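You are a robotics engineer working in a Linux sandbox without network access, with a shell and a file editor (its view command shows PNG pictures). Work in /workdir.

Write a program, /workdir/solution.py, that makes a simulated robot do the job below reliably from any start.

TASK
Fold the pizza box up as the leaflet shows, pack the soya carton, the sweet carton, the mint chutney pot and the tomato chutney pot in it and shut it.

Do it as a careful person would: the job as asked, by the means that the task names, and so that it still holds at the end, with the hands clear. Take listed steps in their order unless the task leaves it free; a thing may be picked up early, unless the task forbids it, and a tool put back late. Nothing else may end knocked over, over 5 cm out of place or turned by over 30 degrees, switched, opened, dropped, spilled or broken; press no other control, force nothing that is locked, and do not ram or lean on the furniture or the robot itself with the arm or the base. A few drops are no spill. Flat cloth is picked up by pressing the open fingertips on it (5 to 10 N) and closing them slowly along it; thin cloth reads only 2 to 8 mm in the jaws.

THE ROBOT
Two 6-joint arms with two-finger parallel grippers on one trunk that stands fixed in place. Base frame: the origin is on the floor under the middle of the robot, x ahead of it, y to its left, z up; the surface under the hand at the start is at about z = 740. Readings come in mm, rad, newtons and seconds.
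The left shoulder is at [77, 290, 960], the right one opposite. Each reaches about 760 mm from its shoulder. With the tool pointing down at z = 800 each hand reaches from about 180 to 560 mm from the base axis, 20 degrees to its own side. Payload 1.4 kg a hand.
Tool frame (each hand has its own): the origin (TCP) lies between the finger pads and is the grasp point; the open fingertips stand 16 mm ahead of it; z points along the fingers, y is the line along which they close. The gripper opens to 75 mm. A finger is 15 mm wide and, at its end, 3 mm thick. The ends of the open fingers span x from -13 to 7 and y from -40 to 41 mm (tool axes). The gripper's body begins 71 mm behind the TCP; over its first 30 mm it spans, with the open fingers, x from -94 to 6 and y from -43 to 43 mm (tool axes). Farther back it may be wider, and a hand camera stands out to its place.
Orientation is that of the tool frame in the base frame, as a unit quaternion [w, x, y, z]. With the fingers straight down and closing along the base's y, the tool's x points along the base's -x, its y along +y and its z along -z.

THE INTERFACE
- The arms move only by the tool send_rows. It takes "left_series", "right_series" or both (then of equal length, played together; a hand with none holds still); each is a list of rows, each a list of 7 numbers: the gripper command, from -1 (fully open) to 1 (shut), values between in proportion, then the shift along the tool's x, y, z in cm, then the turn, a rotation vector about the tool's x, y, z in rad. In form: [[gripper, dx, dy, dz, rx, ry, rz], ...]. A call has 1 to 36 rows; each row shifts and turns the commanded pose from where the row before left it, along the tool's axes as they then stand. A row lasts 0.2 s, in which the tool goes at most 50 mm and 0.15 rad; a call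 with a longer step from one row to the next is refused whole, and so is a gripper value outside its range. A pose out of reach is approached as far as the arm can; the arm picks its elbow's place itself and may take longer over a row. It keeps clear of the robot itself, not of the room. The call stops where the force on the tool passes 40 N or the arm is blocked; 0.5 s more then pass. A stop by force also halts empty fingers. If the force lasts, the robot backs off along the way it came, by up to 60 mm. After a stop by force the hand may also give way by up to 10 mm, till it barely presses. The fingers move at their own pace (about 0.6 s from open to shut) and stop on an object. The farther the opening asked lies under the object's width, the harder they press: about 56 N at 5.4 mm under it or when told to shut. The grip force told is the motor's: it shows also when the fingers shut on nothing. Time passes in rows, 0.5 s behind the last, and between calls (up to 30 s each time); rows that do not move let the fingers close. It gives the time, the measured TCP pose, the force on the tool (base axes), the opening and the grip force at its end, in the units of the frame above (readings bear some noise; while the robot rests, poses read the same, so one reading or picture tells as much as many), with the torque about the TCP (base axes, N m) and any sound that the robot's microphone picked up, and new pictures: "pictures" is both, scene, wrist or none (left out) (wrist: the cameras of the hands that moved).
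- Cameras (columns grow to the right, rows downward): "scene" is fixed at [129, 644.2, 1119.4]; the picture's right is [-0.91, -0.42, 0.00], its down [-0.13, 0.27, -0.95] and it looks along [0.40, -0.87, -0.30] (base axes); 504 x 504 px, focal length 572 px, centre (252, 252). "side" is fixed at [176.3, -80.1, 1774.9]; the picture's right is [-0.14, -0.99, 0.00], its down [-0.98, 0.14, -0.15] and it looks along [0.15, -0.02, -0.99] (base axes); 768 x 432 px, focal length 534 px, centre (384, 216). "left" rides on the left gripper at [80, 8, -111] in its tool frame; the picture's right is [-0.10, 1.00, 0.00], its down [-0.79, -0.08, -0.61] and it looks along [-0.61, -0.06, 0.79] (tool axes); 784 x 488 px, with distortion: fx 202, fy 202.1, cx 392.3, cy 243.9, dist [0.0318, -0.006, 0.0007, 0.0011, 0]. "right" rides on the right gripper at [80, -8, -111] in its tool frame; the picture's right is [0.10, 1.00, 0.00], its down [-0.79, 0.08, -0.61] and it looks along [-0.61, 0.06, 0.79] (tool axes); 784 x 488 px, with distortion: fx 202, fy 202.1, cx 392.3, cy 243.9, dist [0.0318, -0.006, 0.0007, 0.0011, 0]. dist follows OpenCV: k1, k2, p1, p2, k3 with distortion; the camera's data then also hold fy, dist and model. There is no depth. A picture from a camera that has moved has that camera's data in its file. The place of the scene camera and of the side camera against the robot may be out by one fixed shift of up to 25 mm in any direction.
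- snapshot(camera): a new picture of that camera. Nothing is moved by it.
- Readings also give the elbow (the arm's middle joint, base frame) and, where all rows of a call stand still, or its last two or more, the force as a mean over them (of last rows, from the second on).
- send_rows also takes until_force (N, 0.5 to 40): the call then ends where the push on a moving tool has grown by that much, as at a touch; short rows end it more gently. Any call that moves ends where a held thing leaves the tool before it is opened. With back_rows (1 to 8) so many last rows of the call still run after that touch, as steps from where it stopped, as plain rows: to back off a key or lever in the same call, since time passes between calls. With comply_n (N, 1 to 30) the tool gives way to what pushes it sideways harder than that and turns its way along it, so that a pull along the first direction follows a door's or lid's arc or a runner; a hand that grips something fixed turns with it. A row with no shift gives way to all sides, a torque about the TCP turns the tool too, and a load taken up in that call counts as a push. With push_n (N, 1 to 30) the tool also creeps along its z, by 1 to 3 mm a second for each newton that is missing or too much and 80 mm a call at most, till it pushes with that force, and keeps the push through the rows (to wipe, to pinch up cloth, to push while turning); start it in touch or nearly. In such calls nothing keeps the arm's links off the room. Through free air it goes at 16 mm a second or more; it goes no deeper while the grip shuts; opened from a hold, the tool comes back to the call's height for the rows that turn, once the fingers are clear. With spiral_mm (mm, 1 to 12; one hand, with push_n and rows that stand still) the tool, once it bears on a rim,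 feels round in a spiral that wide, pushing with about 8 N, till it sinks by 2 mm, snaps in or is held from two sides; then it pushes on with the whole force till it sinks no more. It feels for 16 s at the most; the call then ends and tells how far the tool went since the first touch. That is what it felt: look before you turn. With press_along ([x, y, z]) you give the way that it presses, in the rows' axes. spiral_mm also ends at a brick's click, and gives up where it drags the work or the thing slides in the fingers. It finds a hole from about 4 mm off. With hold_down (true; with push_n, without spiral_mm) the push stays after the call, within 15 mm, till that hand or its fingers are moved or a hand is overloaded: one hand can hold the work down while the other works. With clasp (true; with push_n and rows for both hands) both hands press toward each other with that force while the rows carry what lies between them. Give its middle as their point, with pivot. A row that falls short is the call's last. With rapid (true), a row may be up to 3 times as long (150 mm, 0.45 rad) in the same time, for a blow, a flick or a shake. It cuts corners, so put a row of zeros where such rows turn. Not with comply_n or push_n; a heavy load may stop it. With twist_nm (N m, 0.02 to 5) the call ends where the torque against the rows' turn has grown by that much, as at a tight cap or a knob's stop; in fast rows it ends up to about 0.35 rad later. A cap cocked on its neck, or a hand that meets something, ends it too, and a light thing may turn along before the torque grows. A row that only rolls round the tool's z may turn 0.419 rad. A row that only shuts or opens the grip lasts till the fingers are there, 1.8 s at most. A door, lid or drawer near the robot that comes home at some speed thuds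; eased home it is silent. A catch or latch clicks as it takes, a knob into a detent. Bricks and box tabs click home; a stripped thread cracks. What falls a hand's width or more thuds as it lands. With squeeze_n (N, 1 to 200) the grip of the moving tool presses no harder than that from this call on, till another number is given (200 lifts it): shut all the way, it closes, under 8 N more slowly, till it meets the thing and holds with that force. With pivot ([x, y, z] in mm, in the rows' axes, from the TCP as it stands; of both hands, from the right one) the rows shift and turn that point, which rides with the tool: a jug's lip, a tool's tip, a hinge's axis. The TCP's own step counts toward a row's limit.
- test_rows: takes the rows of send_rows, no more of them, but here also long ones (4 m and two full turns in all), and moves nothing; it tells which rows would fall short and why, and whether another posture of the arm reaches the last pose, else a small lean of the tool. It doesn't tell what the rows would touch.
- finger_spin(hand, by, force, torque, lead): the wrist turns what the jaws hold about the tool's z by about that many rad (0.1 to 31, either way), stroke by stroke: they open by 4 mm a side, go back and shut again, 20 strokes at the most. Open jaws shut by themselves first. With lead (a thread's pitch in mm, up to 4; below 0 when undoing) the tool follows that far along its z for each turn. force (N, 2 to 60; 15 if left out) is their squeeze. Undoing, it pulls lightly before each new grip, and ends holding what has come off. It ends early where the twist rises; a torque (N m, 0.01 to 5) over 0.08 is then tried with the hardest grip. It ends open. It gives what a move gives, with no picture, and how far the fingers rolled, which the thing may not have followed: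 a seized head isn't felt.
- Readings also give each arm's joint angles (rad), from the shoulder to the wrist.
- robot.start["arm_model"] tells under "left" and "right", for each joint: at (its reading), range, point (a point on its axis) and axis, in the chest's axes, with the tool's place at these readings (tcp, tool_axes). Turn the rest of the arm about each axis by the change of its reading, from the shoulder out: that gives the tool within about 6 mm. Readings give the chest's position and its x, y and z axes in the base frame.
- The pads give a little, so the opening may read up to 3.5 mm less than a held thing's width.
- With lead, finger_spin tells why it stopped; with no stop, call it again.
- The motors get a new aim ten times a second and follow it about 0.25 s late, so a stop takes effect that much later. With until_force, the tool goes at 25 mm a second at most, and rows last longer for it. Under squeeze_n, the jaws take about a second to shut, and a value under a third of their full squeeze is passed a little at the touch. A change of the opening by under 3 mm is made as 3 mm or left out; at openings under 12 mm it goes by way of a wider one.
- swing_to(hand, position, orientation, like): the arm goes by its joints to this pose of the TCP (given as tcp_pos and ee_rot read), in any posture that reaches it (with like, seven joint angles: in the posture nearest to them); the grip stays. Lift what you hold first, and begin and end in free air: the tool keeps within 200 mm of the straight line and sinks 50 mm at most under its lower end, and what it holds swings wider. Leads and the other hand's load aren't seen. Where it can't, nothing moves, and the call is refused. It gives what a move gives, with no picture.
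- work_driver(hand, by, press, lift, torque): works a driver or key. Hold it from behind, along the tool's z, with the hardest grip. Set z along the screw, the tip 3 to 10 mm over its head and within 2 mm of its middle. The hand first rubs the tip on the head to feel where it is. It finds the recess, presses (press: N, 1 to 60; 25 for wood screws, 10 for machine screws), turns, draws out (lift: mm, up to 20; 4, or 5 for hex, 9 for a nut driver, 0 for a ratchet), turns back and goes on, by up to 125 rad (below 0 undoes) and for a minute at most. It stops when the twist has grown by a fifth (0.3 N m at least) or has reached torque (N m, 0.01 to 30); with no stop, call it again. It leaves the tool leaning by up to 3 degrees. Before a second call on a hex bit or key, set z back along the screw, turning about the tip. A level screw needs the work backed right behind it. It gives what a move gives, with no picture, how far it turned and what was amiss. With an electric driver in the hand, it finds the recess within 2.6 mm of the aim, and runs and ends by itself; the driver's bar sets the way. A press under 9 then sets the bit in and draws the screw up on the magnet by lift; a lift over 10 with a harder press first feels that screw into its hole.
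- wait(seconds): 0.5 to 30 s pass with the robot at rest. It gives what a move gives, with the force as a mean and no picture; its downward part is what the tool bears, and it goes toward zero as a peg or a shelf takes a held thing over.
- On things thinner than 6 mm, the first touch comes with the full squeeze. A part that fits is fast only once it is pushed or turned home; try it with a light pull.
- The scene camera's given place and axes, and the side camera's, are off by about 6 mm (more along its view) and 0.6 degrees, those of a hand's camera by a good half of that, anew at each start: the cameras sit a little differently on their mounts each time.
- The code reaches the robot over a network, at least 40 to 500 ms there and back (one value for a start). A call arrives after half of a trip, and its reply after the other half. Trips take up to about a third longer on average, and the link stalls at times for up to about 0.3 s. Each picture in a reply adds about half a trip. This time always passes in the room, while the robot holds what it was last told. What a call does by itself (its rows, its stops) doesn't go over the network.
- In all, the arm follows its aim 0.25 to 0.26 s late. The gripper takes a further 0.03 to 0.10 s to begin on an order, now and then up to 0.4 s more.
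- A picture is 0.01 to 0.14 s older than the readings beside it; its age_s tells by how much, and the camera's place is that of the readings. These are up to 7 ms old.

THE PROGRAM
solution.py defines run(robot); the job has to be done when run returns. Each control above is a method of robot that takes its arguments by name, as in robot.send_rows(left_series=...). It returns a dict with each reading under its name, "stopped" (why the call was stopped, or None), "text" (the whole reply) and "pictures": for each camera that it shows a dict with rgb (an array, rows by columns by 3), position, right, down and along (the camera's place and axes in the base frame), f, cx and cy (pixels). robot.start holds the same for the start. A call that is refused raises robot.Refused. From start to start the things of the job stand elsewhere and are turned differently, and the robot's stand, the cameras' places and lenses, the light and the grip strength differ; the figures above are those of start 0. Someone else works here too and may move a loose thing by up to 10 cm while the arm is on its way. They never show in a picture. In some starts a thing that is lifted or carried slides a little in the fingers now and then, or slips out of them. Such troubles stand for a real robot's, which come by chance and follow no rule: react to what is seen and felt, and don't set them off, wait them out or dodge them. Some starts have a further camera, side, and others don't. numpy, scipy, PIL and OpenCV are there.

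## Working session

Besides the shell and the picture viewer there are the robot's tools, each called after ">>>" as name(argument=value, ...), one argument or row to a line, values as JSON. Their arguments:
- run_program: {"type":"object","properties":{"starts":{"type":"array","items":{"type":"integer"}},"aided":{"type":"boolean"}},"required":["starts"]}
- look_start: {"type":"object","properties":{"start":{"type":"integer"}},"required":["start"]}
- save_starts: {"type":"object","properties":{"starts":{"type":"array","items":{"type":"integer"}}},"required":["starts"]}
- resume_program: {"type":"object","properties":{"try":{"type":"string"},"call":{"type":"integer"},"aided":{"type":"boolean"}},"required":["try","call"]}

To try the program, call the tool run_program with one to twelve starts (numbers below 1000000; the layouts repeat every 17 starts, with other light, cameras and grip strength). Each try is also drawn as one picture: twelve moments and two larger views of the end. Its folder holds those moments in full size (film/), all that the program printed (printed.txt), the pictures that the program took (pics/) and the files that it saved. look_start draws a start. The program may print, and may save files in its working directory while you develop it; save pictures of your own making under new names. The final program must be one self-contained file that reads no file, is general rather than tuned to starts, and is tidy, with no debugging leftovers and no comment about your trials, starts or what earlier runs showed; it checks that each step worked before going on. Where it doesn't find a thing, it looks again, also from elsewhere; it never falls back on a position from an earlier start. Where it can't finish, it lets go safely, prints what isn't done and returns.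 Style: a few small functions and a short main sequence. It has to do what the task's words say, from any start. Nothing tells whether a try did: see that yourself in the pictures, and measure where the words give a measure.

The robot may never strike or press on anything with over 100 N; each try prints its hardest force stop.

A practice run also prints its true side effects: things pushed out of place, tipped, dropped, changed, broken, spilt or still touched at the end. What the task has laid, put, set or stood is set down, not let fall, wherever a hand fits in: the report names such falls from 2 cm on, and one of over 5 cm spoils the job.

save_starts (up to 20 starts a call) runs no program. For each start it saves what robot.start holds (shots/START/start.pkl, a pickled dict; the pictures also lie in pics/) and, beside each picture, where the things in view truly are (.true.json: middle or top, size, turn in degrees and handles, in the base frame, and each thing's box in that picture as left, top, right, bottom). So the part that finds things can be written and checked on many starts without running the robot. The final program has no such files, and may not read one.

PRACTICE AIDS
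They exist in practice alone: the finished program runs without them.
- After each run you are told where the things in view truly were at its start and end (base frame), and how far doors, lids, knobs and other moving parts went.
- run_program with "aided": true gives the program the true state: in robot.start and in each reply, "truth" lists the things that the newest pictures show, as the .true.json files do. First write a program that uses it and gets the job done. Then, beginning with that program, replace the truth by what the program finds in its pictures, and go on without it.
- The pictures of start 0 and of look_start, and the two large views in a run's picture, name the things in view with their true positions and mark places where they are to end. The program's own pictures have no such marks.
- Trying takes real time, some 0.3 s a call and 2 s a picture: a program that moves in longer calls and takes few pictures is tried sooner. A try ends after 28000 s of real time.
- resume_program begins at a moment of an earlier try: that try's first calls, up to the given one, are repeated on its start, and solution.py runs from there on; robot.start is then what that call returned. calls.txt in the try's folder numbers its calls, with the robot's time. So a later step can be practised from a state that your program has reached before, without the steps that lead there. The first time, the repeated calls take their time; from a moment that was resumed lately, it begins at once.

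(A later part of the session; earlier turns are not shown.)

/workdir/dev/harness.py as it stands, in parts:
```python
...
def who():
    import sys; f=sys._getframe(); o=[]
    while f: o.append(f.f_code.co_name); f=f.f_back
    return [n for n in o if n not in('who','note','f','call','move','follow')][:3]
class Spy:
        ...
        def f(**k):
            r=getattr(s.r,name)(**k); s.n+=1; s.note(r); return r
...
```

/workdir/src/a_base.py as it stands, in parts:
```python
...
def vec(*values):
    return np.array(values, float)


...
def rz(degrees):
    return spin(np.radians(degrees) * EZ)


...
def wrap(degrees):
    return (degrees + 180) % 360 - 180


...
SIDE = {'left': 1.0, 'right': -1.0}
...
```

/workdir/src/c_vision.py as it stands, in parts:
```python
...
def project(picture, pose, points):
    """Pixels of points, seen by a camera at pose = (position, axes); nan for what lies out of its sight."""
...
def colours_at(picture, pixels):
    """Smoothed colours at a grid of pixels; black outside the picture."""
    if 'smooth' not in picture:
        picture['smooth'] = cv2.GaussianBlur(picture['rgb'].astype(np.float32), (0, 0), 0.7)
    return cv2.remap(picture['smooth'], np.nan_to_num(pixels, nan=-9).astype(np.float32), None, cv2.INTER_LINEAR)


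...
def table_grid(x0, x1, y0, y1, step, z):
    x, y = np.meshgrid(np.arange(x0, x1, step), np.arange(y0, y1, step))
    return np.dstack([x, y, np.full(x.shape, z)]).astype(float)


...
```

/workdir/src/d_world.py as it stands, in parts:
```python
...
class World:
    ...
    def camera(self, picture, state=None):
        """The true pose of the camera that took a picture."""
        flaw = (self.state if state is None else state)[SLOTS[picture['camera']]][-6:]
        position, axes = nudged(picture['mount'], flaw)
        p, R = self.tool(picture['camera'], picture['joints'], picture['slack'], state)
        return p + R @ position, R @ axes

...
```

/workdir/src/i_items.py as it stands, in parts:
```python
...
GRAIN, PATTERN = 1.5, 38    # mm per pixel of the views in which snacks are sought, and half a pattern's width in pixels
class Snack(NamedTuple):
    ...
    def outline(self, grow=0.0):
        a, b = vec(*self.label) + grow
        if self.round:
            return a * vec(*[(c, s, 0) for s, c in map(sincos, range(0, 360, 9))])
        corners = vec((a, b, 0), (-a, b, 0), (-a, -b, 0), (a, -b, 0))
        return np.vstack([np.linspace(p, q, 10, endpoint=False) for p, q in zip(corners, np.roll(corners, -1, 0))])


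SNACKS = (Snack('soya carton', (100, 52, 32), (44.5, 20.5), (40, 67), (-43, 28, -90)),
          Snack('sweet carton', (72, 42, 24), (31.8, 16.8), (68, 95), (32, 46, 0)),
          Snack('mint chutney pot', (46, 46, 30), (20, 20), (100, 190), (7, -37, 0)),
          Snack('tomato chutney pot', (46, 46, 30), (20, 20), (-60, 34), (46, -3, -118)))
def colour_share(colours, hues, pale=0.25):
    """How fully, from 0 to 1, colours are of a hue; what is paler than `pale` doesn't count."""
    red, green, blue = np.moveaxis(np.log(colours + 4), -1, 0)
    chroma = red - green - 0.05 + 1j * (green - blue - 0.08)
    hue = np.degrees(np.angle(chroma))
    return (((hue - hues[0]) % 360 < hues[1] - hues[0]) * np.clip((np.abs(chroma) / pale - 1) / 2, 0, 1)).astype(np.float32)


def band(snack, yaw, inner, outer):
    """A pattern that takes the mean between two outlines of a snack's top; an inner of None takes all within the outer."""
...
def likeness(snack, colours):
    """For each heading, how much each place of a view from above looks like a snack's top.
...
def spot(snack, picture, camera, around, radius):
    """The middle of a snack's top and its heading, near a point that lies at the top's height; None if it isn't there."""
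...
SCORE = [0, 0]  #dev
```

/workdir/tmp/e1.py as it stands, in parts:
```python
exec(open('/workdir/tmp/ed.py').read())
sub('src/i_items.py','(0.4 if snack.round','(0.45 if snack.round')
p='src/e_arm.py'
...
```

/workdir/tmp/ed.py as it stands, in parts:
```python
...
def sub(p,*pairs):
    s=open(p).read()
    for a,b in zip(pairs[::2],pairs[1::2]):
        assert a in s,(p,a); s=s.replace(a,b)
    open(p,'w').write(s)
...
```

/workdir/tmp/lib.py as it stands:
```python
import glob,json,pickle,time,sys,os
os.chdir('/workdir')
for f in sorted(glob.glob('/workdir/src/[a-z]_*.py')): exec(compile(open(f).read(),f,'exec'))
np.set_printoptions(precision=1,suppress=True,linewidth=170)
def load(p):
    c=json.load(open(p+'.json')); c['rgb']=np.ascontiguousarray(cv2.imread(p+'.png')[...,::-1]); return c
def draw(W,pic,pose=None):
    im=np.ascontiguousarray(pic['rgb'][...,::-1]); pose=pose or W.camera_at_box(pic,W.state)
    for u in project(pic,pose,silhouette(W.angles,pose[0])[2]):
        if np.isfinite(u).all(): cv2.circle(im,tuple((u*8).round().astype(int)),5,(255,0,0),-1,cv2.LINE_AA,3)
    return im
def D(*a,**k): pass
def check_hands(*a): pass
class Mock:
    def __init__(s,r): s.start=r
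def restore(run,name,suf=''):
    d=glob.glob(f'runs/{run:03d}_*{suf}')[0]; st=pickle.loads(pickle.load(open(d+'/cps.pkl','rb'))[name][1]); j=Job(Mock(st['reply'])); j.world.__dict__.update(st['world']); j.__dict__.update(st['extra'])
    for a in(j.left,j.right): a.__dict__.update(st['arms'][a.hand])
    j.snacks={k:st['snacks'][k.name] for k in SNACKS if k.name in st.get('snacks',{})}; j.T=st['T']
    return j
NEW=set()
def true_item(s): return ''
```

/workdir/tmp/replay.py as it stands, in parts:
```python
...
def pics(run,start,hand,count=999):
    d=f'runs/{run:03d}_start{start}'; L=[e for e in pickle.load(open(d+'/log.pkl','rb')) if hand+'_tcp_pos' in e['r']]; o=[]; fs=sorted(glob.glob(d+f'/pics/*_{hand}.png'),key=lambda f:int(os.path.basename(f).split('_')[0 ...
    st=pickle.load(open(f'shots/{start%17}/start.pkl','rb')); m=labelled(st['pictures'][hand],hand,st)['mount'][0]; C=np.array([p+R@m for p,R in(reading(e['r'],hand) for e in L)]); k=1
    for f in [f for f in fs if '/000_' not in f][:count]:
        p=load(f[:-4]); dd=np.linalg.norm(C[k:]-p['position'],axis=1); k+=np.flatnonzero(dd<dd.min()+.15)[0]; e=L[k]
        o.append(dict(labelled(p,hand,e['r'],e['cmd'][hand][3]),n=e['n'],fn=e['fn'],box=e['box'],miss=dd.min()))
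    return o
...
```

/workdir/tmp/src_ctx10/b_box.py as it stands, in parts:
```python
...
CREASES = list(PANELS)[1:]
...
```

View /workdir/runs/084_start1/film.png

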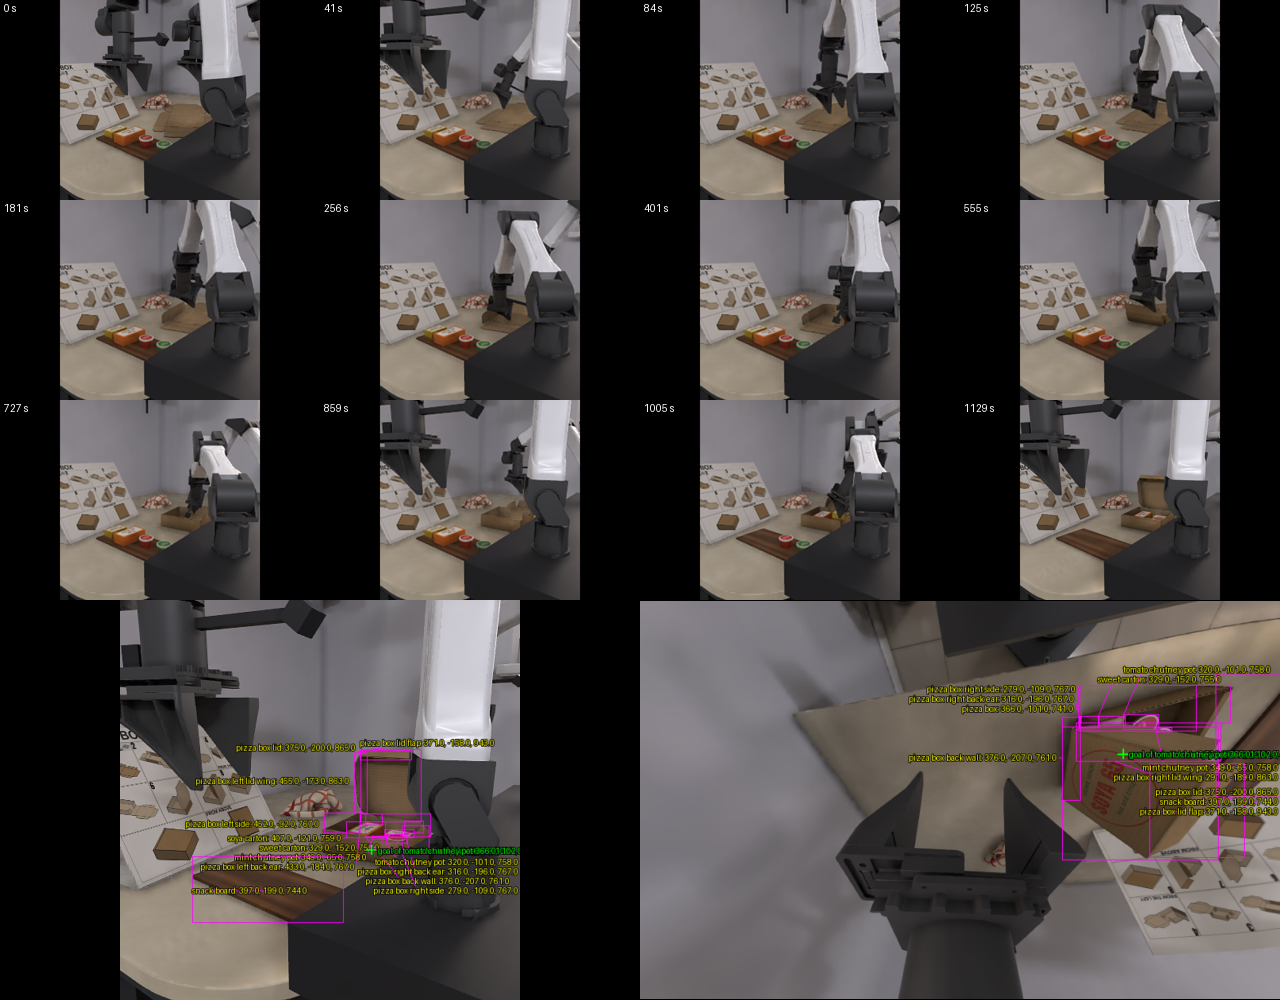

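```bash
cd /workdir && cat tmp/replay.py tmp/show.py; python3 tmp/show.py 2 1 84:11:r:482 84:11:r:536 84:12:l:500 84:12:l:515
```

```text
exec(open('/workdir/tmp/lib.py').read())
def pics(run,start,hand,count=999):
    d=f'runs/{run:03d}_start{start}'; L=[e for e in pickle.load(open(d+'/log.pkl','rb')) if hand+'_tcp_pos' in e['r']]; o=[]; fs=sorted(glob.glob(d+f'/pics/*_{hand}.png'),key=lambda f:int(os.path.basename(f).split('_')[0]))
    st=pickle.load(open(f'shots/{start%17}/start.pkl','rb')); m=labelled(st['pictures'][hand],hand,st)['mount'][0]; C=np.array([p+R@m for p,R in(reading(e['r'],hand) for e in L)]); k=1
    for f in [f for f in fs if '/000_' not in f][:count]:
        p=load(f[:-4]); dd=np.linalg.norm(C[k:]-p['position'],axis=1); k+=np.flatnonzero(dd<dd.min()+.15)[0]; e=L[k]
        o.append(dict(labelled(p,hand,e['r'],e['cmd'][hand][3]),n=e['n'],fn=e['fn'],box=e['box'],miss=dd.min()))
    return o
def surveyed(P,turns=np.arange(110,251,6.)):
    W=World(); W.learn_fingertips(P); W.search(P[0],turns); print([W.see(p,80) for p in P],W.state[:3]); return W
# show.py cols scale run:start:hand:call ...
exec(open('/workdir/tmp/replay.py').read())
cols,k=int(sys.argv[1]),float(sys.argv[2]); I=[]; C={}
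for a in sys.argv[3:]:
    run,s,h,n=a.split(':'); h={'r':'right','l':'left'}[h]; key=(int(run),int(s),h)
    if key not in C: C[key]=pics(*key)
    p=min(C[key],key=lambda p:abs(p['n']-int(n))); im=cv2.resize(p['rgb'][:,100:684,::-1],None,fx=k,fy=k,interpolation=cv2.INTER_AREA); cv2.putText(im,f"{s}:{p['n']}",(4,16),0,.55,(0,255,255),1); I.append(im)
while len(I)%cols: I.append(I[0]*0)
cv2.imwrite('tmp/a.png',np.vstack([np.hstack(I[i:i+cols]) for i in range(0,len(I),cols)]))
```

View /workdir/tmp/a.png

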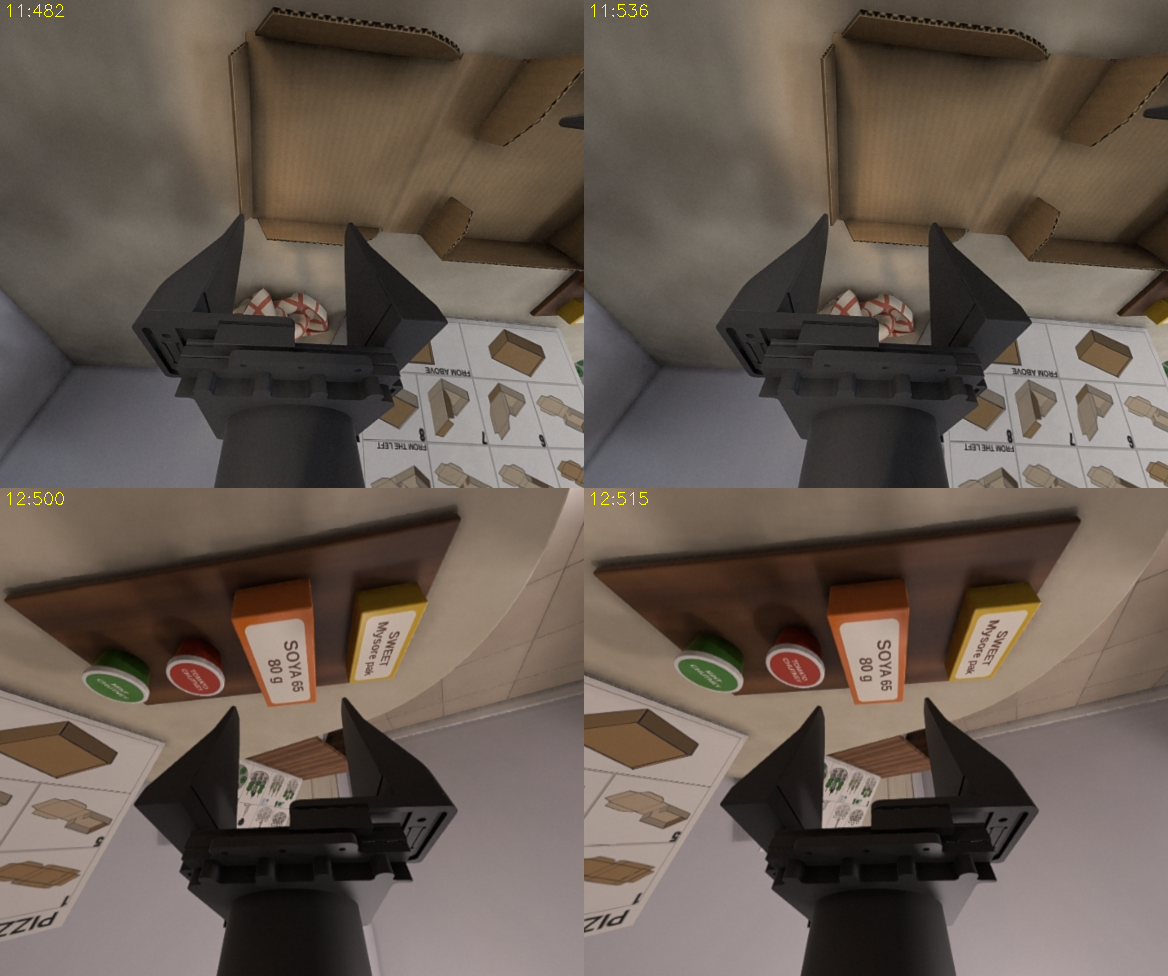

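```bash
cd /workdir && cat tmp/set1.py tmp/t2.py tmp/ed.py; ls runs | grep -E '^08[0-4]'; nproc; free -g | head -2; cat tmp/dry.py
```

```text
exec(open('/workdir/tmp/replay.py').read())
S=[]
for run,st in [(83,s) for s in (3,2,7,10,5,13,1,31)]:
    L=pickle.load(open(f'runs/{run:03d}_start{st}/log.pkl','rb')); W=restore(run,'end',f'start{st}').world; T={}; TT={}
    for e in L: T={**T,**{t['name']:t for t in e['r'].get('truth') or []}}; TT[e['n']]=T
    last=[]
    for p in pics(run,st,'left',60):
        if not set(p['fn'])&{'search_snacks','approach','put','pack_snack'}: continue
        cam=W.camera(p); key=np.r_[cam[0],np.ravel([TT[p['n']][s.name]['centre'] for s in SNACKS])]
        if any(np.abs(key-k).max()<10 for k in last): continue
        last.append(key); S.append(dict(st=st,n=p['n'],fn=p['fn'][-1],pic={k:p[k] for k in('rgb','f','fy','cx','cy','dist')},cam=cam,T=[TT[p['n']][s.name] for s in SNACKS]))
pickle.dump(S,open('tmp/set1.pkl','wb')); print(len(S))
exec(open('/workdir/tmp/lib.py').read())
S=pickle.load(open('tmp/set1.pkl','rb')); I=[]
for a in sys.argv[1:]:
    k,st,n=map(int,a.split(':')); s=SNACKS[k]; e=[e for e in S if (e['st'],e['n'])==(st,n)][0]; t=e['T'][k]; c=vec(*t['centre'][:2],t['foot_top_z'][1]-3)
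    g=table_grid(-330,330,-330,330,GRAIN,0)+c; col=colours_at(e['pic'],project(e['pic'],e['cam'],g)); sc=np.max([m for _,m in likeness(s,col)],0); im=np.ascontiguousarray(col[...,::-1]).astype(np.uint8); o=[]
    for _ in range(3):
        _,v,_,(x,y)=cv2.minMaxLoc(sc); cv2.circle(sc,(x,y),7,0,-1); o.append('%.2f@%s'%(v,(g[y+PATTERN,x+PATTERN]-c)[:2].round())); cv2.circle(im,(x+PATTERN,y+PATTERN),2,(255,0,0),-1)
    print(a,*o); I.append(im[130:310,130:310])
cv2.imwrite('tmp/a.png',np.hstack(I))
import os; os.chdir('/workdir')
def sub(p,*pairs):
    s=open(p).read()
    for a,b in zip(pairs[::2],pairs[1::2]):
        assert a in s,(p,a); s=s.replace(a,b)
    open(p,'w').write(s)
def between(p,a,b,new):
    s=open(p).read(); i=s.index(a); k=s.index(b,i) if b else len(s); open(p,'w').write(s[:i]+new+s[k:])
080_start5
081_start14
081_start15
081_start8
082_start10
082_start15
082_start16
082_start2
082_start25
082_start31
082_start7
083_start1
083_start10
083_start13
083_start2
083_start3
083_start31
083_start5
083_start7
084_start0
084_start1
084_start11
084_start12
084_start13
084_start14
084_start4
084_start6
084_start8
2
               total        used        free      shared  buff/cache   available
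Mem:               3           0           3           0           0           3
exec(open('/workdir/tmp/lay.py').read().split("if __name__")[0])
import inspect,traceback
class Dry:
    Refused=KeyError
    def __init__(s,n):
        s.start=pickle.load(open(f'shots/{n}/start.pkl','rb')); s.r={k:v for k,v in s.start.items()}; s.n=0; s.t=0
    def put(s,h,p,R): s.r[h+'_tcp_pos']=list(p); s.r[h+'_ee_rot']=list(np.roll(Rotation.from_matrix(R).as_quat(),1))
    def swing_to(s,hand,position,orientation,like): s.r[hand+'_tcp_pos']=position; s.r[hand+'_ee_rot']=orientation; return dict(s.r)
    def snapshot(s,camera): return s.r
    def wait(s,seconds): return dict(s.r)
    def send_rows(s,**k):
        s.n+=1; fr={}; f=sys._getframe()
        while f: fr[f.f_code.co_name]=f; f=f.f_back
        json.dumps(k); s.r['heard']='click' if 'press_tabs' in fr else None
        for h in SIDE:
            if h+'_series' in k:
                a=getattr(J,h); s.t+=.7+.2*len(k[h+'_series']); s.put(h,*forward(h,a.meant+FLEX*a.torques(a.meant,a.force,forward(h,a.meant)[1]@a.at))[:2]); w=(1-k[h+'_series'][-1][0])*37.5
                thing=8.6 if 'lock_front' in fr and h=='left' else fr['pack_snack'].f_locals['snack'].size[1]-1 if 'pack_snack' in fr else 66 if 'lift_edge' in fr else 3
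                s.r[h+'_force']=list(-a.force); s.r[h+'_gripper_width']=max(w,thing); s.r[h+'_grip_force']=10*(w<thing)
        return dict(s.r)
def survey(arm,turns):
    if not arm.world.state[0]: b=T['pizza box']; arm.world.state[:3]=*b['centre'][:2],b['yaw']%360
    return arm.world.state[:3].copy()
World.search=World.read_creases=lambda *a:None
def see(s,*a):
    s.angles=np.where(s.doubts>=20,np.where(abs(s.angles-58)<1,89,s.angles),s.angles); s.doubts[:]=1; return True
World.see=see
def spot(snack,pic,cam,around,r):
    t=T[snack.name]; return vec(*t['centre'][:2],t['foot_top_z'][1],t['yaw']%180) if r>100 else None if r>50 and np.abs(J.snacks[snack][:2]-around[:2]).max()>9 else vec(*around[:3],J.world.state[2]+snack.place[2])
towel_middle=lambda p,c,a:beside_blank(J.world) if J.towel is None or np.abs(a-J.towel).max()>1 else a
class SPY: T={}
fit_top=lambda s,p,c,f:f
def D(tag,*a,**k):
    if tag=='shove': J.nxt=a[-1]
    if tag=='shoved': J.world.state[:3]=J.nxt
if os.path.exists('tmp/dry_more.py'): exec(open('tmp/dry_more.py').read())
for n in map(int,sys.argv[1:]):
    T=truth(n); R=Dry(n); J=Job(R)
    try:
        for what,step in STEPS: step(J); print(R.n,round(R.t),end=' | ')
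    except Exception as e: print('EXC',repr(e),[f'{f.name}:{f.lineno}' for f in traceback.extract_tb(e.__traceback__)][1:])
    print(n)
```

```bash
cd /workdir && cp -r src tmp/src_ctx11 && cat > tmp/set2.py <<'E'
# test sets: looks (set3) and snack pictures (set2) from runs
exec(open('/workdir/tmp/replay.py').read())
NM={'right side':'side+','left side':'side-','right front ear':'front ear+','left front ear':'front ear-','right back ear':'back ear+','left back ear':'back ear-','front wall':'front','wall top':'top','inner wall':'inner','back wall':'back','right lid wing':'wing+','left lid wing':'wing-','lid flap':'flap','lid':'lid'}
S=[];K=[]
for d in sorted(sum((glob.glob(f'runs/{int(r):03d}_*') for r in sys.argv[2:]),[])):
    run,st=int(d[5:8]),int(d[14:])
    L=pickle.load(open(d+'/log.pkl','rb')); W=restore(run,'end',f'start{st}').world; T={}; TT={}
    for e in L: T={**T,**{t['name']:t for t in e['r'].get('truth') or []}}; TT[e['n']]=T
    box={e['n']:e['box'] for e in L}; last=[]
    for hand in SIDE:
      for p in pics(run,st,hand):
        T=TT[p['n']]; q={k:v for k,v in p.items() if k!='rgb'}; q['jpg']=cv2.imencode('.png',p['rgb'])[1]
        if 'look' in p['fn']:
            A={NM[k[10:]]:t['now'] for k,t in T.items() if k[10:] in NM}
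            K.append(dict(run=run,st=st,n=p['n'],pic=q,A=vec(*[A.get(c,0) for c in CREASES]),state=W.state,limits=W.limits,before=p['box'],after=box.get(p['n']+1,p['box']),B=T['pizza box']))
        if hand=='left' and (set(p['fn'])&{'search_snacks','approach','put','pack_snack','look'}):
            cam=W.camera(p); key=np.r_[cam[0],np.ravel([T[s.name]['centre'] for s in SNACKS])]
            if any(np.abs(key-k).max()<10 for k in last): continue
            last.append(key); S.append(dict(run=run,st=st,n=p['n'],fn=p['fn'][-1],pic=q,cam=cam,T=[T[s.name] for s in SNACKS]))
    print(d,len(S),len(K))
pickle.dump(S,open(f'tmp/snk{sys.argv[1]}.pkl','wb')); pickle.dump(K,open(f'tmp/look{sys.argv[1]}.pkl','wb'))
E
sed -i "s/return \[n for n in o if n not in('who','note','f','call','move','follow')\]\[:3\]/return [n for n in o if n not in('who','note','f','call','move','follow','send')][:4]/" dev/harness.py
python3 - <<'E'
import pickle,collections
L=pickle.load(open('/workdir/runs/084_start4/log.pkl','rb'))
print(collections.Counter(tuple(e['fn']) for e in L if 'picture' in e['fn']))
E
```

```text
Counter({('send', 'travel', 'picture'): 79})
```

```bash
cd /workdir && python3 - <<'E'
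exec(open('tmp/ed.py').read())
sub('tmp/set2.py',"    box={","    import re; txt=open(d+'/printed.txt').read(); looks=set(map(int,re.findall(r'^(\\d+) (?:look|blind)',txt,re.M))); meas=set(map(int,re.findall(r'^(\\d+) measure',txt,re.M)))\n    box={",
"if 'look' in p['fn']:","if p['n'] in looks:","(set(p['fn'])&{'search_snacks','approach','put','pack_snack','look'})","(p['n'] in meas or p['n']<5)","fn=p['fn'][-1]","fn='look' if p['n'] in looks else 'search' if p['n']<5 else 'near'")
E
time python3 tmp/set2.py A 83 84; ls -la tmp/*.pkl
```

```text
runs/083_start1 1 21
runs/083_start10 24 51
runs/083_start13 25 62
runs/083_start2 42 88
runs/083_start3 55 111
runs/083_start31 56 132
runs/083_start5 75 164
runs/083_start7 80 187
runs/084_start0 81 203
runs/084_start1 98 227
runs/084_start11 99 273
runs/084_start12 110 300
runs/084_start13 120 322
runs/084_start14 121 345
runs/084_start4 141 377
runs/084_start6 142 386
runs/084_start8 143 413
-rw-r--r-- 1 agent agent    897414 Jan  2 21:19 tmp/cal.pkl
-rw-r--r-- 1 agent agent     81599 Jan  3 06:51 tmp/cps.pkl
-rw-r--r-- 1 agent agent      7438 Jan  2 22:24 tmp/flex.pkl
-rw-r--r-- 1 agent agent       983 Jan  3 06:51 tmp/log.pkl
-rw-r--r-- 1 agent agent 201668672 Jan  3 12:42 tmp/lookA.pkl
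-rw-r--r-- 1 agent agent  78112479 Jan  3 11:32 tmp/set1.pkl
-rw-r--r-- 1 agent agent  69347274 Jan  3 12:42 tmp/snkA.pkl
real	0m55.027s
user	0m50.229s
sys	0m2.376s
```

```bash
cd /workdir && cat > tmp/t3.py <<'E'
exec(open('/workdir/tmp/lib.py').read())
if os.path.exists('tmp/try.py'): exec(open('tmp/try.py').read())
S=pickle.load(open('tmp/snk%s.pkl'%os.environ.get('SET','A'),'rb'))
for k in map(int,sys.argv[1:]):
    s=SNACKS[k]; R=[]
    for e in S:
        t=e['T'][k]; c=vec(*t['centre'][:2],t['foot_top_z'][1]-3); pic=dict(e['pic'],rgb=cv2.imdecode(e['pic']['jpg'],1))
        if t['tilt']>10: continue
        g=table_grid(-200,200,-200,200,GRAIN,0)+c; col=colours_at(pic,project(pic,e['cam'],g)); P=g[PATTERN:-PATTERN,PATTERN:-PATTERN]; near=np.linalg.norm(P-c,axis=2)<27
        tr=fa=0
        for yaw,m in likeness(s,col):
            ok=near&(s.round or abs(wrap(2*(yaw-t['yaw'])))<30)
            tr=max(tr,m[ok].max(initial=0)); fa=max(fa,m[~ok].max())
        R.append((tr,fa,e['run'],e['st'],e['n'],e['fn'],np.linalg.norm(e['cam'][0]-c)))
    print(s.name,len(R)); print(' weakest true',' '.join('%.2f/%.2f(%d:%d:%d %s %.0f)'%r for r in sorted(r for r in R if r[-1]<300 or r[5]=='search')[:9])); print(' strongest false',' '.join('%.2f/%.2f(%d:%d:%d %s %.0f)'%r for r in sorted(R,key=lambda r:-r[1])[:5])); print(' true pct',np.percentile([r[0] for r in R],[10,25,50,75])*100,'wrong',sum(r[1]>r[0] and r[1]>.15 for r in R))
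E
rm -f tmp/try.py; time python3 tmp/t3.py 0 1 2 3
```

```text
soya carton 141
 weakest true 0.00/0.02(83:2:4 search 233) 0.00/0.09(83:5:558 near 217) 0.00/0.10(84:12:4 search 240) 0.14/0.20(83:5:563 near 236) 0.21/0.22(83:5:618 near 241) 0.22/0.31(84:12:515 near 184) 0.22/0.23(84:1:489 near 235) 0.25/0.33(83:10:666 near 244) 0.25/0.25(83:5:670 near 245)
 strongest false 0.77/0.63(84:4:513 near 197) 0.74/0.62(84:4:602 near 192) 0.75/0.62(84:4:601 near 203) 0.80/0.61(83:10:539 look 314) 0.85/0.60(83:10:656 look 307)
 true pct [15.2 32.1 47.8 64.4] wrong 18
sweet carton 143
 weakest true 0.00/0.00(83:5:547 near 206) 0.00/0.00(83:7:499 near 224) 0.00/0.00(83:7:518 near 243) 0.00/0.00(84:1:451 near 247) 0.00/0.00(84:13:418 near 209) 0.00/0.00(83:2:4 search 268) 0.00/0.00(83:3:549 near 238) 0.00/0.00(83:10:507 near 173) 0.00/0.04(84:12:4 search 259)
 strongest false 0.80/0.67(84:4:624 near 194) 0.66/0.58(84:4:601 near 211) 0.67/0.57(84:4:513 near 215) 0.63/0.55(84:4:602 near 213) 0.84/0.54(84:13:461 look 309)
 true pct [ 0.  36.8 54.2 70.4] wrong 1
mint chutney pot 143
 weakest true 0.00/0.00(83:5:547 near 272) 0.00/0.00(83:5:580 near 286) 0.00/0.00(83:5:593 near 274) 0.00/0.00(83:5:635 near 272) 0.00/0.00(83:5:646 near 273) 0.00/0.00(83:5:683 near 273) 0.00/0.00(83:5:706 look 298) 0.00/0.00(83:7:518 near 151) 0.00/0.00(83:10:555 near 212)
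 strongest false 0.81/0.29(83:3:565 near 304) 0.87/0.28(84:1:482 near 290) 0.85/0.27(84:1:467 near 290) 0.95/0.24(83:10:520 near 301) 0.78/0.24(83:2:572 near 295)
 true pct [ 0.   0.  62.5 88.6] wrong 0
tomato chutney pot 142
 weakest true 0.00/0.00(83:2:606 near 252) 0.00/0.00(83:5:580 near 241) 0.00/0.00(84:1:451 near 232) 0.00/0.00(84:13:418 near 249) 0.00/0.00(83:2:4 search 231) 0.00/0.00(83:5:635 near 225) 0.00/0.00(84:4:520 near 219) 0.00/0.00(83:5:683 near 225) 0.00/0.00(83:3:549 near 195)
 strongest false 0.97/0.36(83:5:542 near 199) 0.87/0.32(84:1:503 near 195) 0.92/0.32(84:12:500 near 208) 0.70/0.31(84:1:3 search 297) 0.75/0.31(83:1:3 search 297)
 true pct [ 0.  22.7 77.  89.6] wrong 0
real	0m51.501s
user	0m48.939s
sys	0m2.706s
```

```bash
cd /workdir && cat > tmp/try.py <<'E'
old=likeness
def likeness(snack, colours):
    def mean(values, pattern):
        return cv2.matchTemplate(values, pattern, cv2.TM_CCORR)
    if snack.round: return old(snack,colours)
    share = colour_share(colours, snack.hues, 0.15)
    light = np.log(colours.min(2) + 10)
    white = np.clip((light - cv2.erode(light, np.ones((9, 9))) - 0.15) / 0.4, 0, 1) * (1 - colour_share(colours, (0, 360), 0.2))
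    return [(yaw, mean(white, band(snack, yaw, -4, -1) - band(snack, yaw, 1, 4)).clip(0) ** 2 * np.clip(2 * mean(share, band(snack, yaw, 0, 3.3)), 0, 1))) for yaw in range(0, 180, 5)]
E
python3 - <<'E'
exec(open('/workdir/tmp/ed.py').read())
sub('tmp/t3.py',"        if t['tilt']>10: continue\n","""        if t['tilt']>10: continue
        u=project(pic,e['cam'],s.outline(3)@rz(-t['yaw'])+c)
        if not np.isfinite(u).all() or (u<8).any() or (u>(776,480)).any() or np.mean((u[:,1]>235)&(abs(u[:,0]-392)<160))>.15: continue
""","if r[-1]<300 or r[5]=='search'","","<30)","<44)")
E
time python3 tmp/t3.py 0 1; mv tmp/try.py tmp/try1.py; python3 tmp/t3.py 0 1 2 3
```

```text
soya carton 77
 weakest true 0.22/0.31(84:12:515 near 184) 0.27/0.29(84:12:500 near 183) 0.28/0.24(84:12:501 near 194) 0.37/0.30(84:12:540 near 205) 0.40/0.34(84:1:442 near 170) 0.43/0.33(84:12:3 search 350) 0.45/0.33(84:12:514 near 176) 0.46/0.40(84:8:3 search 419) 0.46/0.33(84:1:441 look 340)
 strongest false 0.77/0.63(84:4:513 near 197) 0.74/0.62(84:4:602 near 192) 0.80/0.61(83:10:539 look 314) 0.85/0.60(83:10:656 look 307) 0.81/0.59(83:10:519 look 313)
 true pct [46.4 54.1 63.  74.2] wrong 2
sweet carton 89
 weakest true 0.27/0.25(83:5:593 near 213) 0.29/0.26(83:5:646 near 213) 0.31/0.29(83:5:683 near 217) 0.32/0.29(83:10:639 near 202) 0.34/0.30(83:5:580 near 203) 0.34/0.29(83:5:635 near 214) 0.35/0.29(83:10:709 near 202) 0.37/0.28(83:10:568 near 206) 0.37/0.29(83:3:614 near 222)
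 strongest false 0.66/0.58(84:4:601 near 211) 0.67/0.57(84:4:513 near 215) 0.63/0.55(84:4:602 near 213) 0.82/0.53(83:10:499 near 180) 0.84/0.49(83:7:516 near 189)
 true pct [37.7 45.6 62.4 73.9] wrong 0
mint chutney pot 64
 weakest true 0.27/0.05(84:12:3 search 424) 0.62/0.18(84:12:540 near 273) 0.68/0.11(84:12:513 look 424) 0.68/0.13(84:12:515 near 237) 0.69/0.17(84:12:500 near 252) 0.69/0.18(84:12:501 near 266) 0.70/0.22(84:12:514 near 258) 0.70/0.11(84:12:499 look 428) 0.76/0.16(84:1:442 near 237)
 strongest false 0.81/0.29(83:3:565 near 304) 0.87/0.28(84:1:482 near 290) 0.85/0.27(84:1:467 near 290) 0.95/0.24(83:10:520 near 301) 0.78/0.24(83:2:572 near 295)
 true pct [69.8 79.8 87.9 91. ] wrong 0
tomato chutney pot 89
 weakest true 0.51/0.17(83:7:516 near 200) 0.52/0.26(84:4:512 look 275) 0.57/0.28(84:4:525 look 286) 0.61/0.23(83:10:587 near 290) 0.61/0.31(83:10:657 near 291) 0.62/0.22(83:7:489 near 193) 0.64/0.16(84:1:512 near 330) 0.64/0.19(83:3:575 near 349) 0.65/0.26(83:10:530 near 295)
 strongest false 0.97/0.36(83:5:542 near 199) 0.87/0.32(84:1:503 near 195) 0.92/0.32(84:12:500 near 208) 0.70/0.31(84:1:3 search 297) 0.75/0.31(83:1:3 search 297)
 true pct [67.8 80.  87.9 91.3] wrong 0Traceback (most recent call last):
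  File "/workdir/tmp/t3.py", line 2, in <module>
    if os.path.exists('tmp/try.py'): exec(open('tmp/try.py').read())
                                     ~~~~^^^^^^^^^^^^^^^^^^^^^^^^^^^
  File "<string>", line 9
    return [(yaw, mean(white, band(snack, yaw, -4, -1) - band(snack, yaw, 1, 4)).clip(0) ** 2 * np.clip(2 * mean(share, band(snack, yaw, 0, 3.3)), 0, 1))) for yaw in range(0, 180, 5)]
                                                                                                                                                         ^
SyntaxError: closing parenthesis ')' does not match opening parenthesis '['

real	0m0.965s
user	0m1.075s
sys	0m0.074s
```

```bash
cd /workdir && sed 's/0, 1))) for yaw/0, 1)) for yaw/' tmp/try1.py > tmp/try.py; python3 tmp/t3.py 0 1
```

```text
soya carton 77
 weakest true 0.17/0.07(84:12:515 near 184) 0.26/0.15(84:13:411 near 171) 0.27/0.08(84:12:500 near 183) 0.36/0.10(84:12:501 near 194) 0.39/0.15(84:13:462 near 474) 0.40/0.10(84:12:514 near 176) 0.47/0.09(84:12:540 near 205) 0.49/0.07(84:1:442 near 170) 0.51/0.22(83:10:499 near 168)
 strongest false 0.86/0.48(84:0:3 search 325) 0.78/0.42(83:5:580 near 179) 0.67/0.42(83:5:635 near 178) 0.76/0.41(83:10:3 search 342) 0.75/0.41(83:5:683 near 178)
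 true pct [50.  70.6 78.5 84.3] wrong 0
sweet carton 89
 weakest true 0.02/0.06(83:5:580 near 203) 0.03/0.05(83:5:683 near 217) 0.04/0.06(83:5:635 near 214) 0.05/0.05(83:5:646 near 213) 0.05/0.05(83:5:593 near 213) 0.12/0.05(83:10:639 near 202) 0.12/0.10(83:10:709 near 202) 0.13/0.05(83:10:568 near 206) 0.16/0.09(83:10:555 near 211)
 strongest false 0.79/0.43(83:10:520 near 169) 0.73/0.39(83:2:557 near 182) 0.75/0.34(84:4:3 search 320) 0.64/0.30(83:10:499 near 180) 0.81/0.27(83:5:574 look 308)
 true pct [17.1 46.  63.6 74.6] wrong 0
```

```bash
cd /workdir && cat > tmp/t4.py <<'E'
exec(open('/workdir/tmp/lib.py').read()); exec(open('tmp/try.py').read())
import collections
S=pickle.load(open('tmp/snkA.pkl','rb')); H=collections.defaultdict(lambda:collections.defaultdict(list))
for e in S:
    pic=dict(e['pic'],rgb=cv2.imdecode(e['pic']['jpg'],1)); key=e['run'],e['st']
    g=np.log(pic['rgb'][380:480,350:440].reshape(-1,3).mean(0)+4); H[key]['grip'].append((g[0]-g[1],g[1]-g[2]))
    for k in (0,1):
        s=SNACKS[k]; t=e['T'][k]; c=vec(*t['centre'][:2],t['foot_top_z'][1]-3)
        f=spot(s._replace(hues=(20,110)),pic,e['cam'],c,27)
        if f is None or SCORE[0]<.5: continue
        for nm,gr in ((s.name[:4],2),('lab',-2)):
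            col=np.log(colours_at(pic,project(pic,e['cam'],(s.outline(gr)@rz(-f[3])+f[:3])[None]))[0]+4); H[key][nm].append((np.median(col[:,0]-col[:,1]),np.median(col[:,1]-col[:,2])))
for key,h in H.items():
    o=''
    for nm in('soya','swee'):
        a=np.array(h[nm]).reshape(-1,2)-(.05,.08); hue=np.degrees(np.arctan2(a[:,1],a[:,0])); o+=f' {nm} '+('%.0f..%.0f c%.2f'%(hue.min(),hue.max(),np.hypot(*a.T).min()) if len(a) else '-')
    print(key,o,'lab',np.median(h['lab'],0)*100,'grip',np.median(h['grip'],0)*100)
E
python3 tmp/t4.py
```

```text
(83, 1)  soya 45..45 c0.63 swee - lab [14.7 10.6] grip [ 1.9 -4.9]
(83, 10)  soya 27..52 c0.43 swee 72..79 c0.50 lab [12.  15.1] grip [8.4 5.6]
(83, 13)  soya 52..52 c0.95 swee 72..72 c0.65 lab [17.4 23.5] grip [7.9 5.3]
(83, 2)  soya 43..59 c0.61 swee 81..84 c0.55 lab [ 3.6 14.5] grip [-3.1 -1.1]
(83, 3)  soya 39..49 c0.50 swee 76..82 c0.53 lab [ 7.5 13.5] grip [2.8 0.1]
(83, 31)  soya 50..50 c0.69 swee - lab [15.1 16.6] grip [2.7 2.8]
(83, 5)  soya 34..44 c0.55 swee 69..78 c0.41 lab [12.  11.9] grip [ 6.3 -2.4]
(83, 7)  soya 38..50 c0.59 swee - lab [10.9 12.1] grip [8.3 4.5]
(84, 0)  soya 48..48 c0.75 swee 74..74 c0.56 lab [16.1 16.7] grip [ 6.7 -5.5]
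(84, 1)  soya 20..44 c0.36 swee 72..80 c0.40 lab [ 8.3 10.8] grip [ 3.4 -2.3]
(84, 11)  soya 42..42 c0.43 swee - lab [8.4 7.8] grip [-5.8 -9.2]
(84, 12)  soya 31..43 c0.52 swee 73..77 c0.58 lab [12.1 10. ] grip [10.7  1.8]
(84, 13)  soya 31..52 c0.38 swee 71..79 c0.66 lab [15.1 19.9] grip [11.9  9.6]
(84, 14)  soya 44..44 c0.65 swee - lab [21.4 19.2] grip [8.7 4.1]
(84, 4)  soya 38..52 c0.57 swee 73..80 c0.51 lab [ 9.6 11.9] grip [5.1 1.1]
(84, 6)  soya 50..50 c0.74 swee - lab [13.2 14.5] grip [ 0.9 -1.5]
(84, 8)  soya 39..39 c0.46 swee 77..77 c0.37 lab [ 9.6 13.6] grip [ 1.4 -3.6]
```

```bash
cd /workdir && python3 - <<'E'
exec(open('/workdir/tmp/ed.py').read())
sub('src/i_items.py',"(40, 67)","(15, 64)","(68, 95)","(65, 95)")
sub('tmp/t3.py',"m[~ok].max()","m[np.linalg.norm(P-c,axis=2)>60].max()")
E
python3 tmp/t3.py 0 1; python3 tmp/show.py 3 .8 83:5:l:580 83:10:l:639 84:12:l:3
```

```text
soya carton 77
 weakest true 0.39/0.28(84:13:462 near 474) 0.51/0.12(83:10:499 near 168) 0.54/0.14(84:13:411 near 171) 0.60/0.10(84:13:3 search 309) 0.60/0.10(83:13:3 search 309) 0.65/0.27(83:10:555 near 166) 0.66/0.13(84:1:442 near 170) 0.67/0.42(83:5:635 near 178) 0.68/0.20(83:10:540 near 326)
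 strongest false 0.78/0.42(83:5:580 near 179) 0.67/0.42(83:5:635 near 178) 0.75/0.41(83:5:683 near 178) 0.74/0.29(83:10:628 near 166) 0.39/0.28(84:13:462 near 474)
 true pct [67.2 74.4 81.7 84.4] wrong 0
sweet carton 89
 weakest true 0.03/0.03(83:5:580 near 203) 0.04/0.02(83:5:683 near 217) 0.04/0.03(83:5:635 near 214) 0.06/0.02(83:5:593 near 213) 0.07/0.02(83:5:646 near 213) 0.13/0.04(83:10:709 near 202) 0.16/0.05(83:10:639 near 202) 0.16/0.03(83:10:568 near 206) 0.19/0.04(83:10:555 near 211)
 strongest false 0.75/0.13(84:4:513 near 215) 0.73/0.13(84:4:601 near 211) 0.44/0.10(83:31:3 search 411) 0.75/0.10(84:4:3 search 320) 0.32/0.10(83:2:622 near 223)
 true pct [20.2 46.  63.6 74.6] wrong 0
```

View /workdir/tmp/a.png

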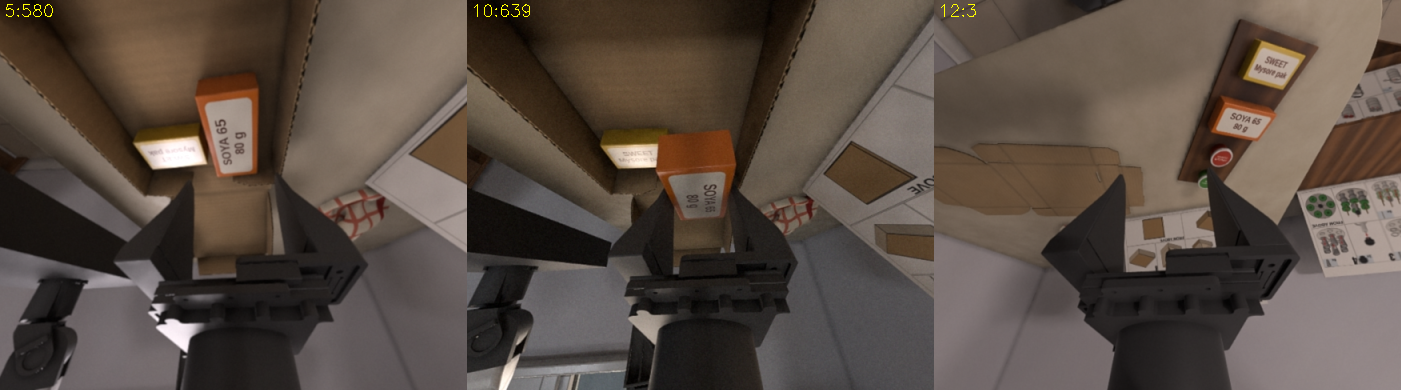

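```bash
cd /workdir && cat > tmp/try.py <<'E'
old=likeness
def likeness(snack, colours):
    def mean(values, pattern):
        return cv2.matchTemplate(values, pattern, cv2.TM_CCORR)
    if snack.round: return old(snack,colours)
    share = colour_share(colours, snack.hues, 0.1)
    light = np.log(colours.min(2) + 10)
    low, high = cv2.erode(light, np.ones((7, 7))), cv2.dilate(light, np.ones((7, 7)))
    white = np.clip((2 * light - low - high) / (high - low + 0.15), -0.5, 0.5)
    return [(yaw, mean(white, band(snack, yaw, -4, -1) - band(snack, yaw, 0.5, 3)).clip(0) ** 2 * np.clip(1.5 * mean(share, band(snack, yaw, 0, 3.3) - band(snack, yaw, None, -1)), 0, 1)) for yaw in range(0, 180, 5)]
E
python3 tmp/t3.py 0 1
```

```text
soya carton 77
 weakest true 0.18/0.11(84:13:462 near 474) 0.20/0.04(84:8:3 search 419) 0.23/0.06(83:10:499 near 168) 0.26/0.04(84:13:411 near 171) 0.29/0.06(83:7:3 search 374) 0.30/0.15(83:10:696 near 161) 0.32/0.06(83:10:613 near 319) 0.32/0.08(83:10:540 near 326) 0.33/0.06(83:3:3 search 344)
 strongest false 0.48/0.30(83:5:580 near 179) 0.38/0.26(83:5:635 near 178) 0.48/0.26(83:5:683 near 178) 0.39/0.19(83:10:555 near 166) 0.46/0.19(83:10:628 near 166)
 true pct [32.7 41.8 46.3 51.3] wrong 0
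sweet carton 89
 weakest true 0.06/0.03(83:5:683 near 217) 0.06/0.04(83:5:635 near 214) 0.06/0.03(84:1:530 near 213) 0.07/0.04(83:5:580 near 203) 0.07/0.02(83:5:593 near 213) 0.08/0.05(83:10:639 near 202) 0.09/0.05(83:10:696 near 204) 0.09/0.03(83:5:646 near 213) 0.10/0.03(83:3:614 near 222)
 strongest false 0.12/0.07(84:4:700 near 219) 0.11/0.06(83:2:622 near 223) 0.08/0.05(83:10:639 near 202) 0.11/0.05(83:10:628 near 221) 0.09/0.05(83:10:696 near 204)
 true pct [10.1 19.7 28.1 39.4] wrong 0
```

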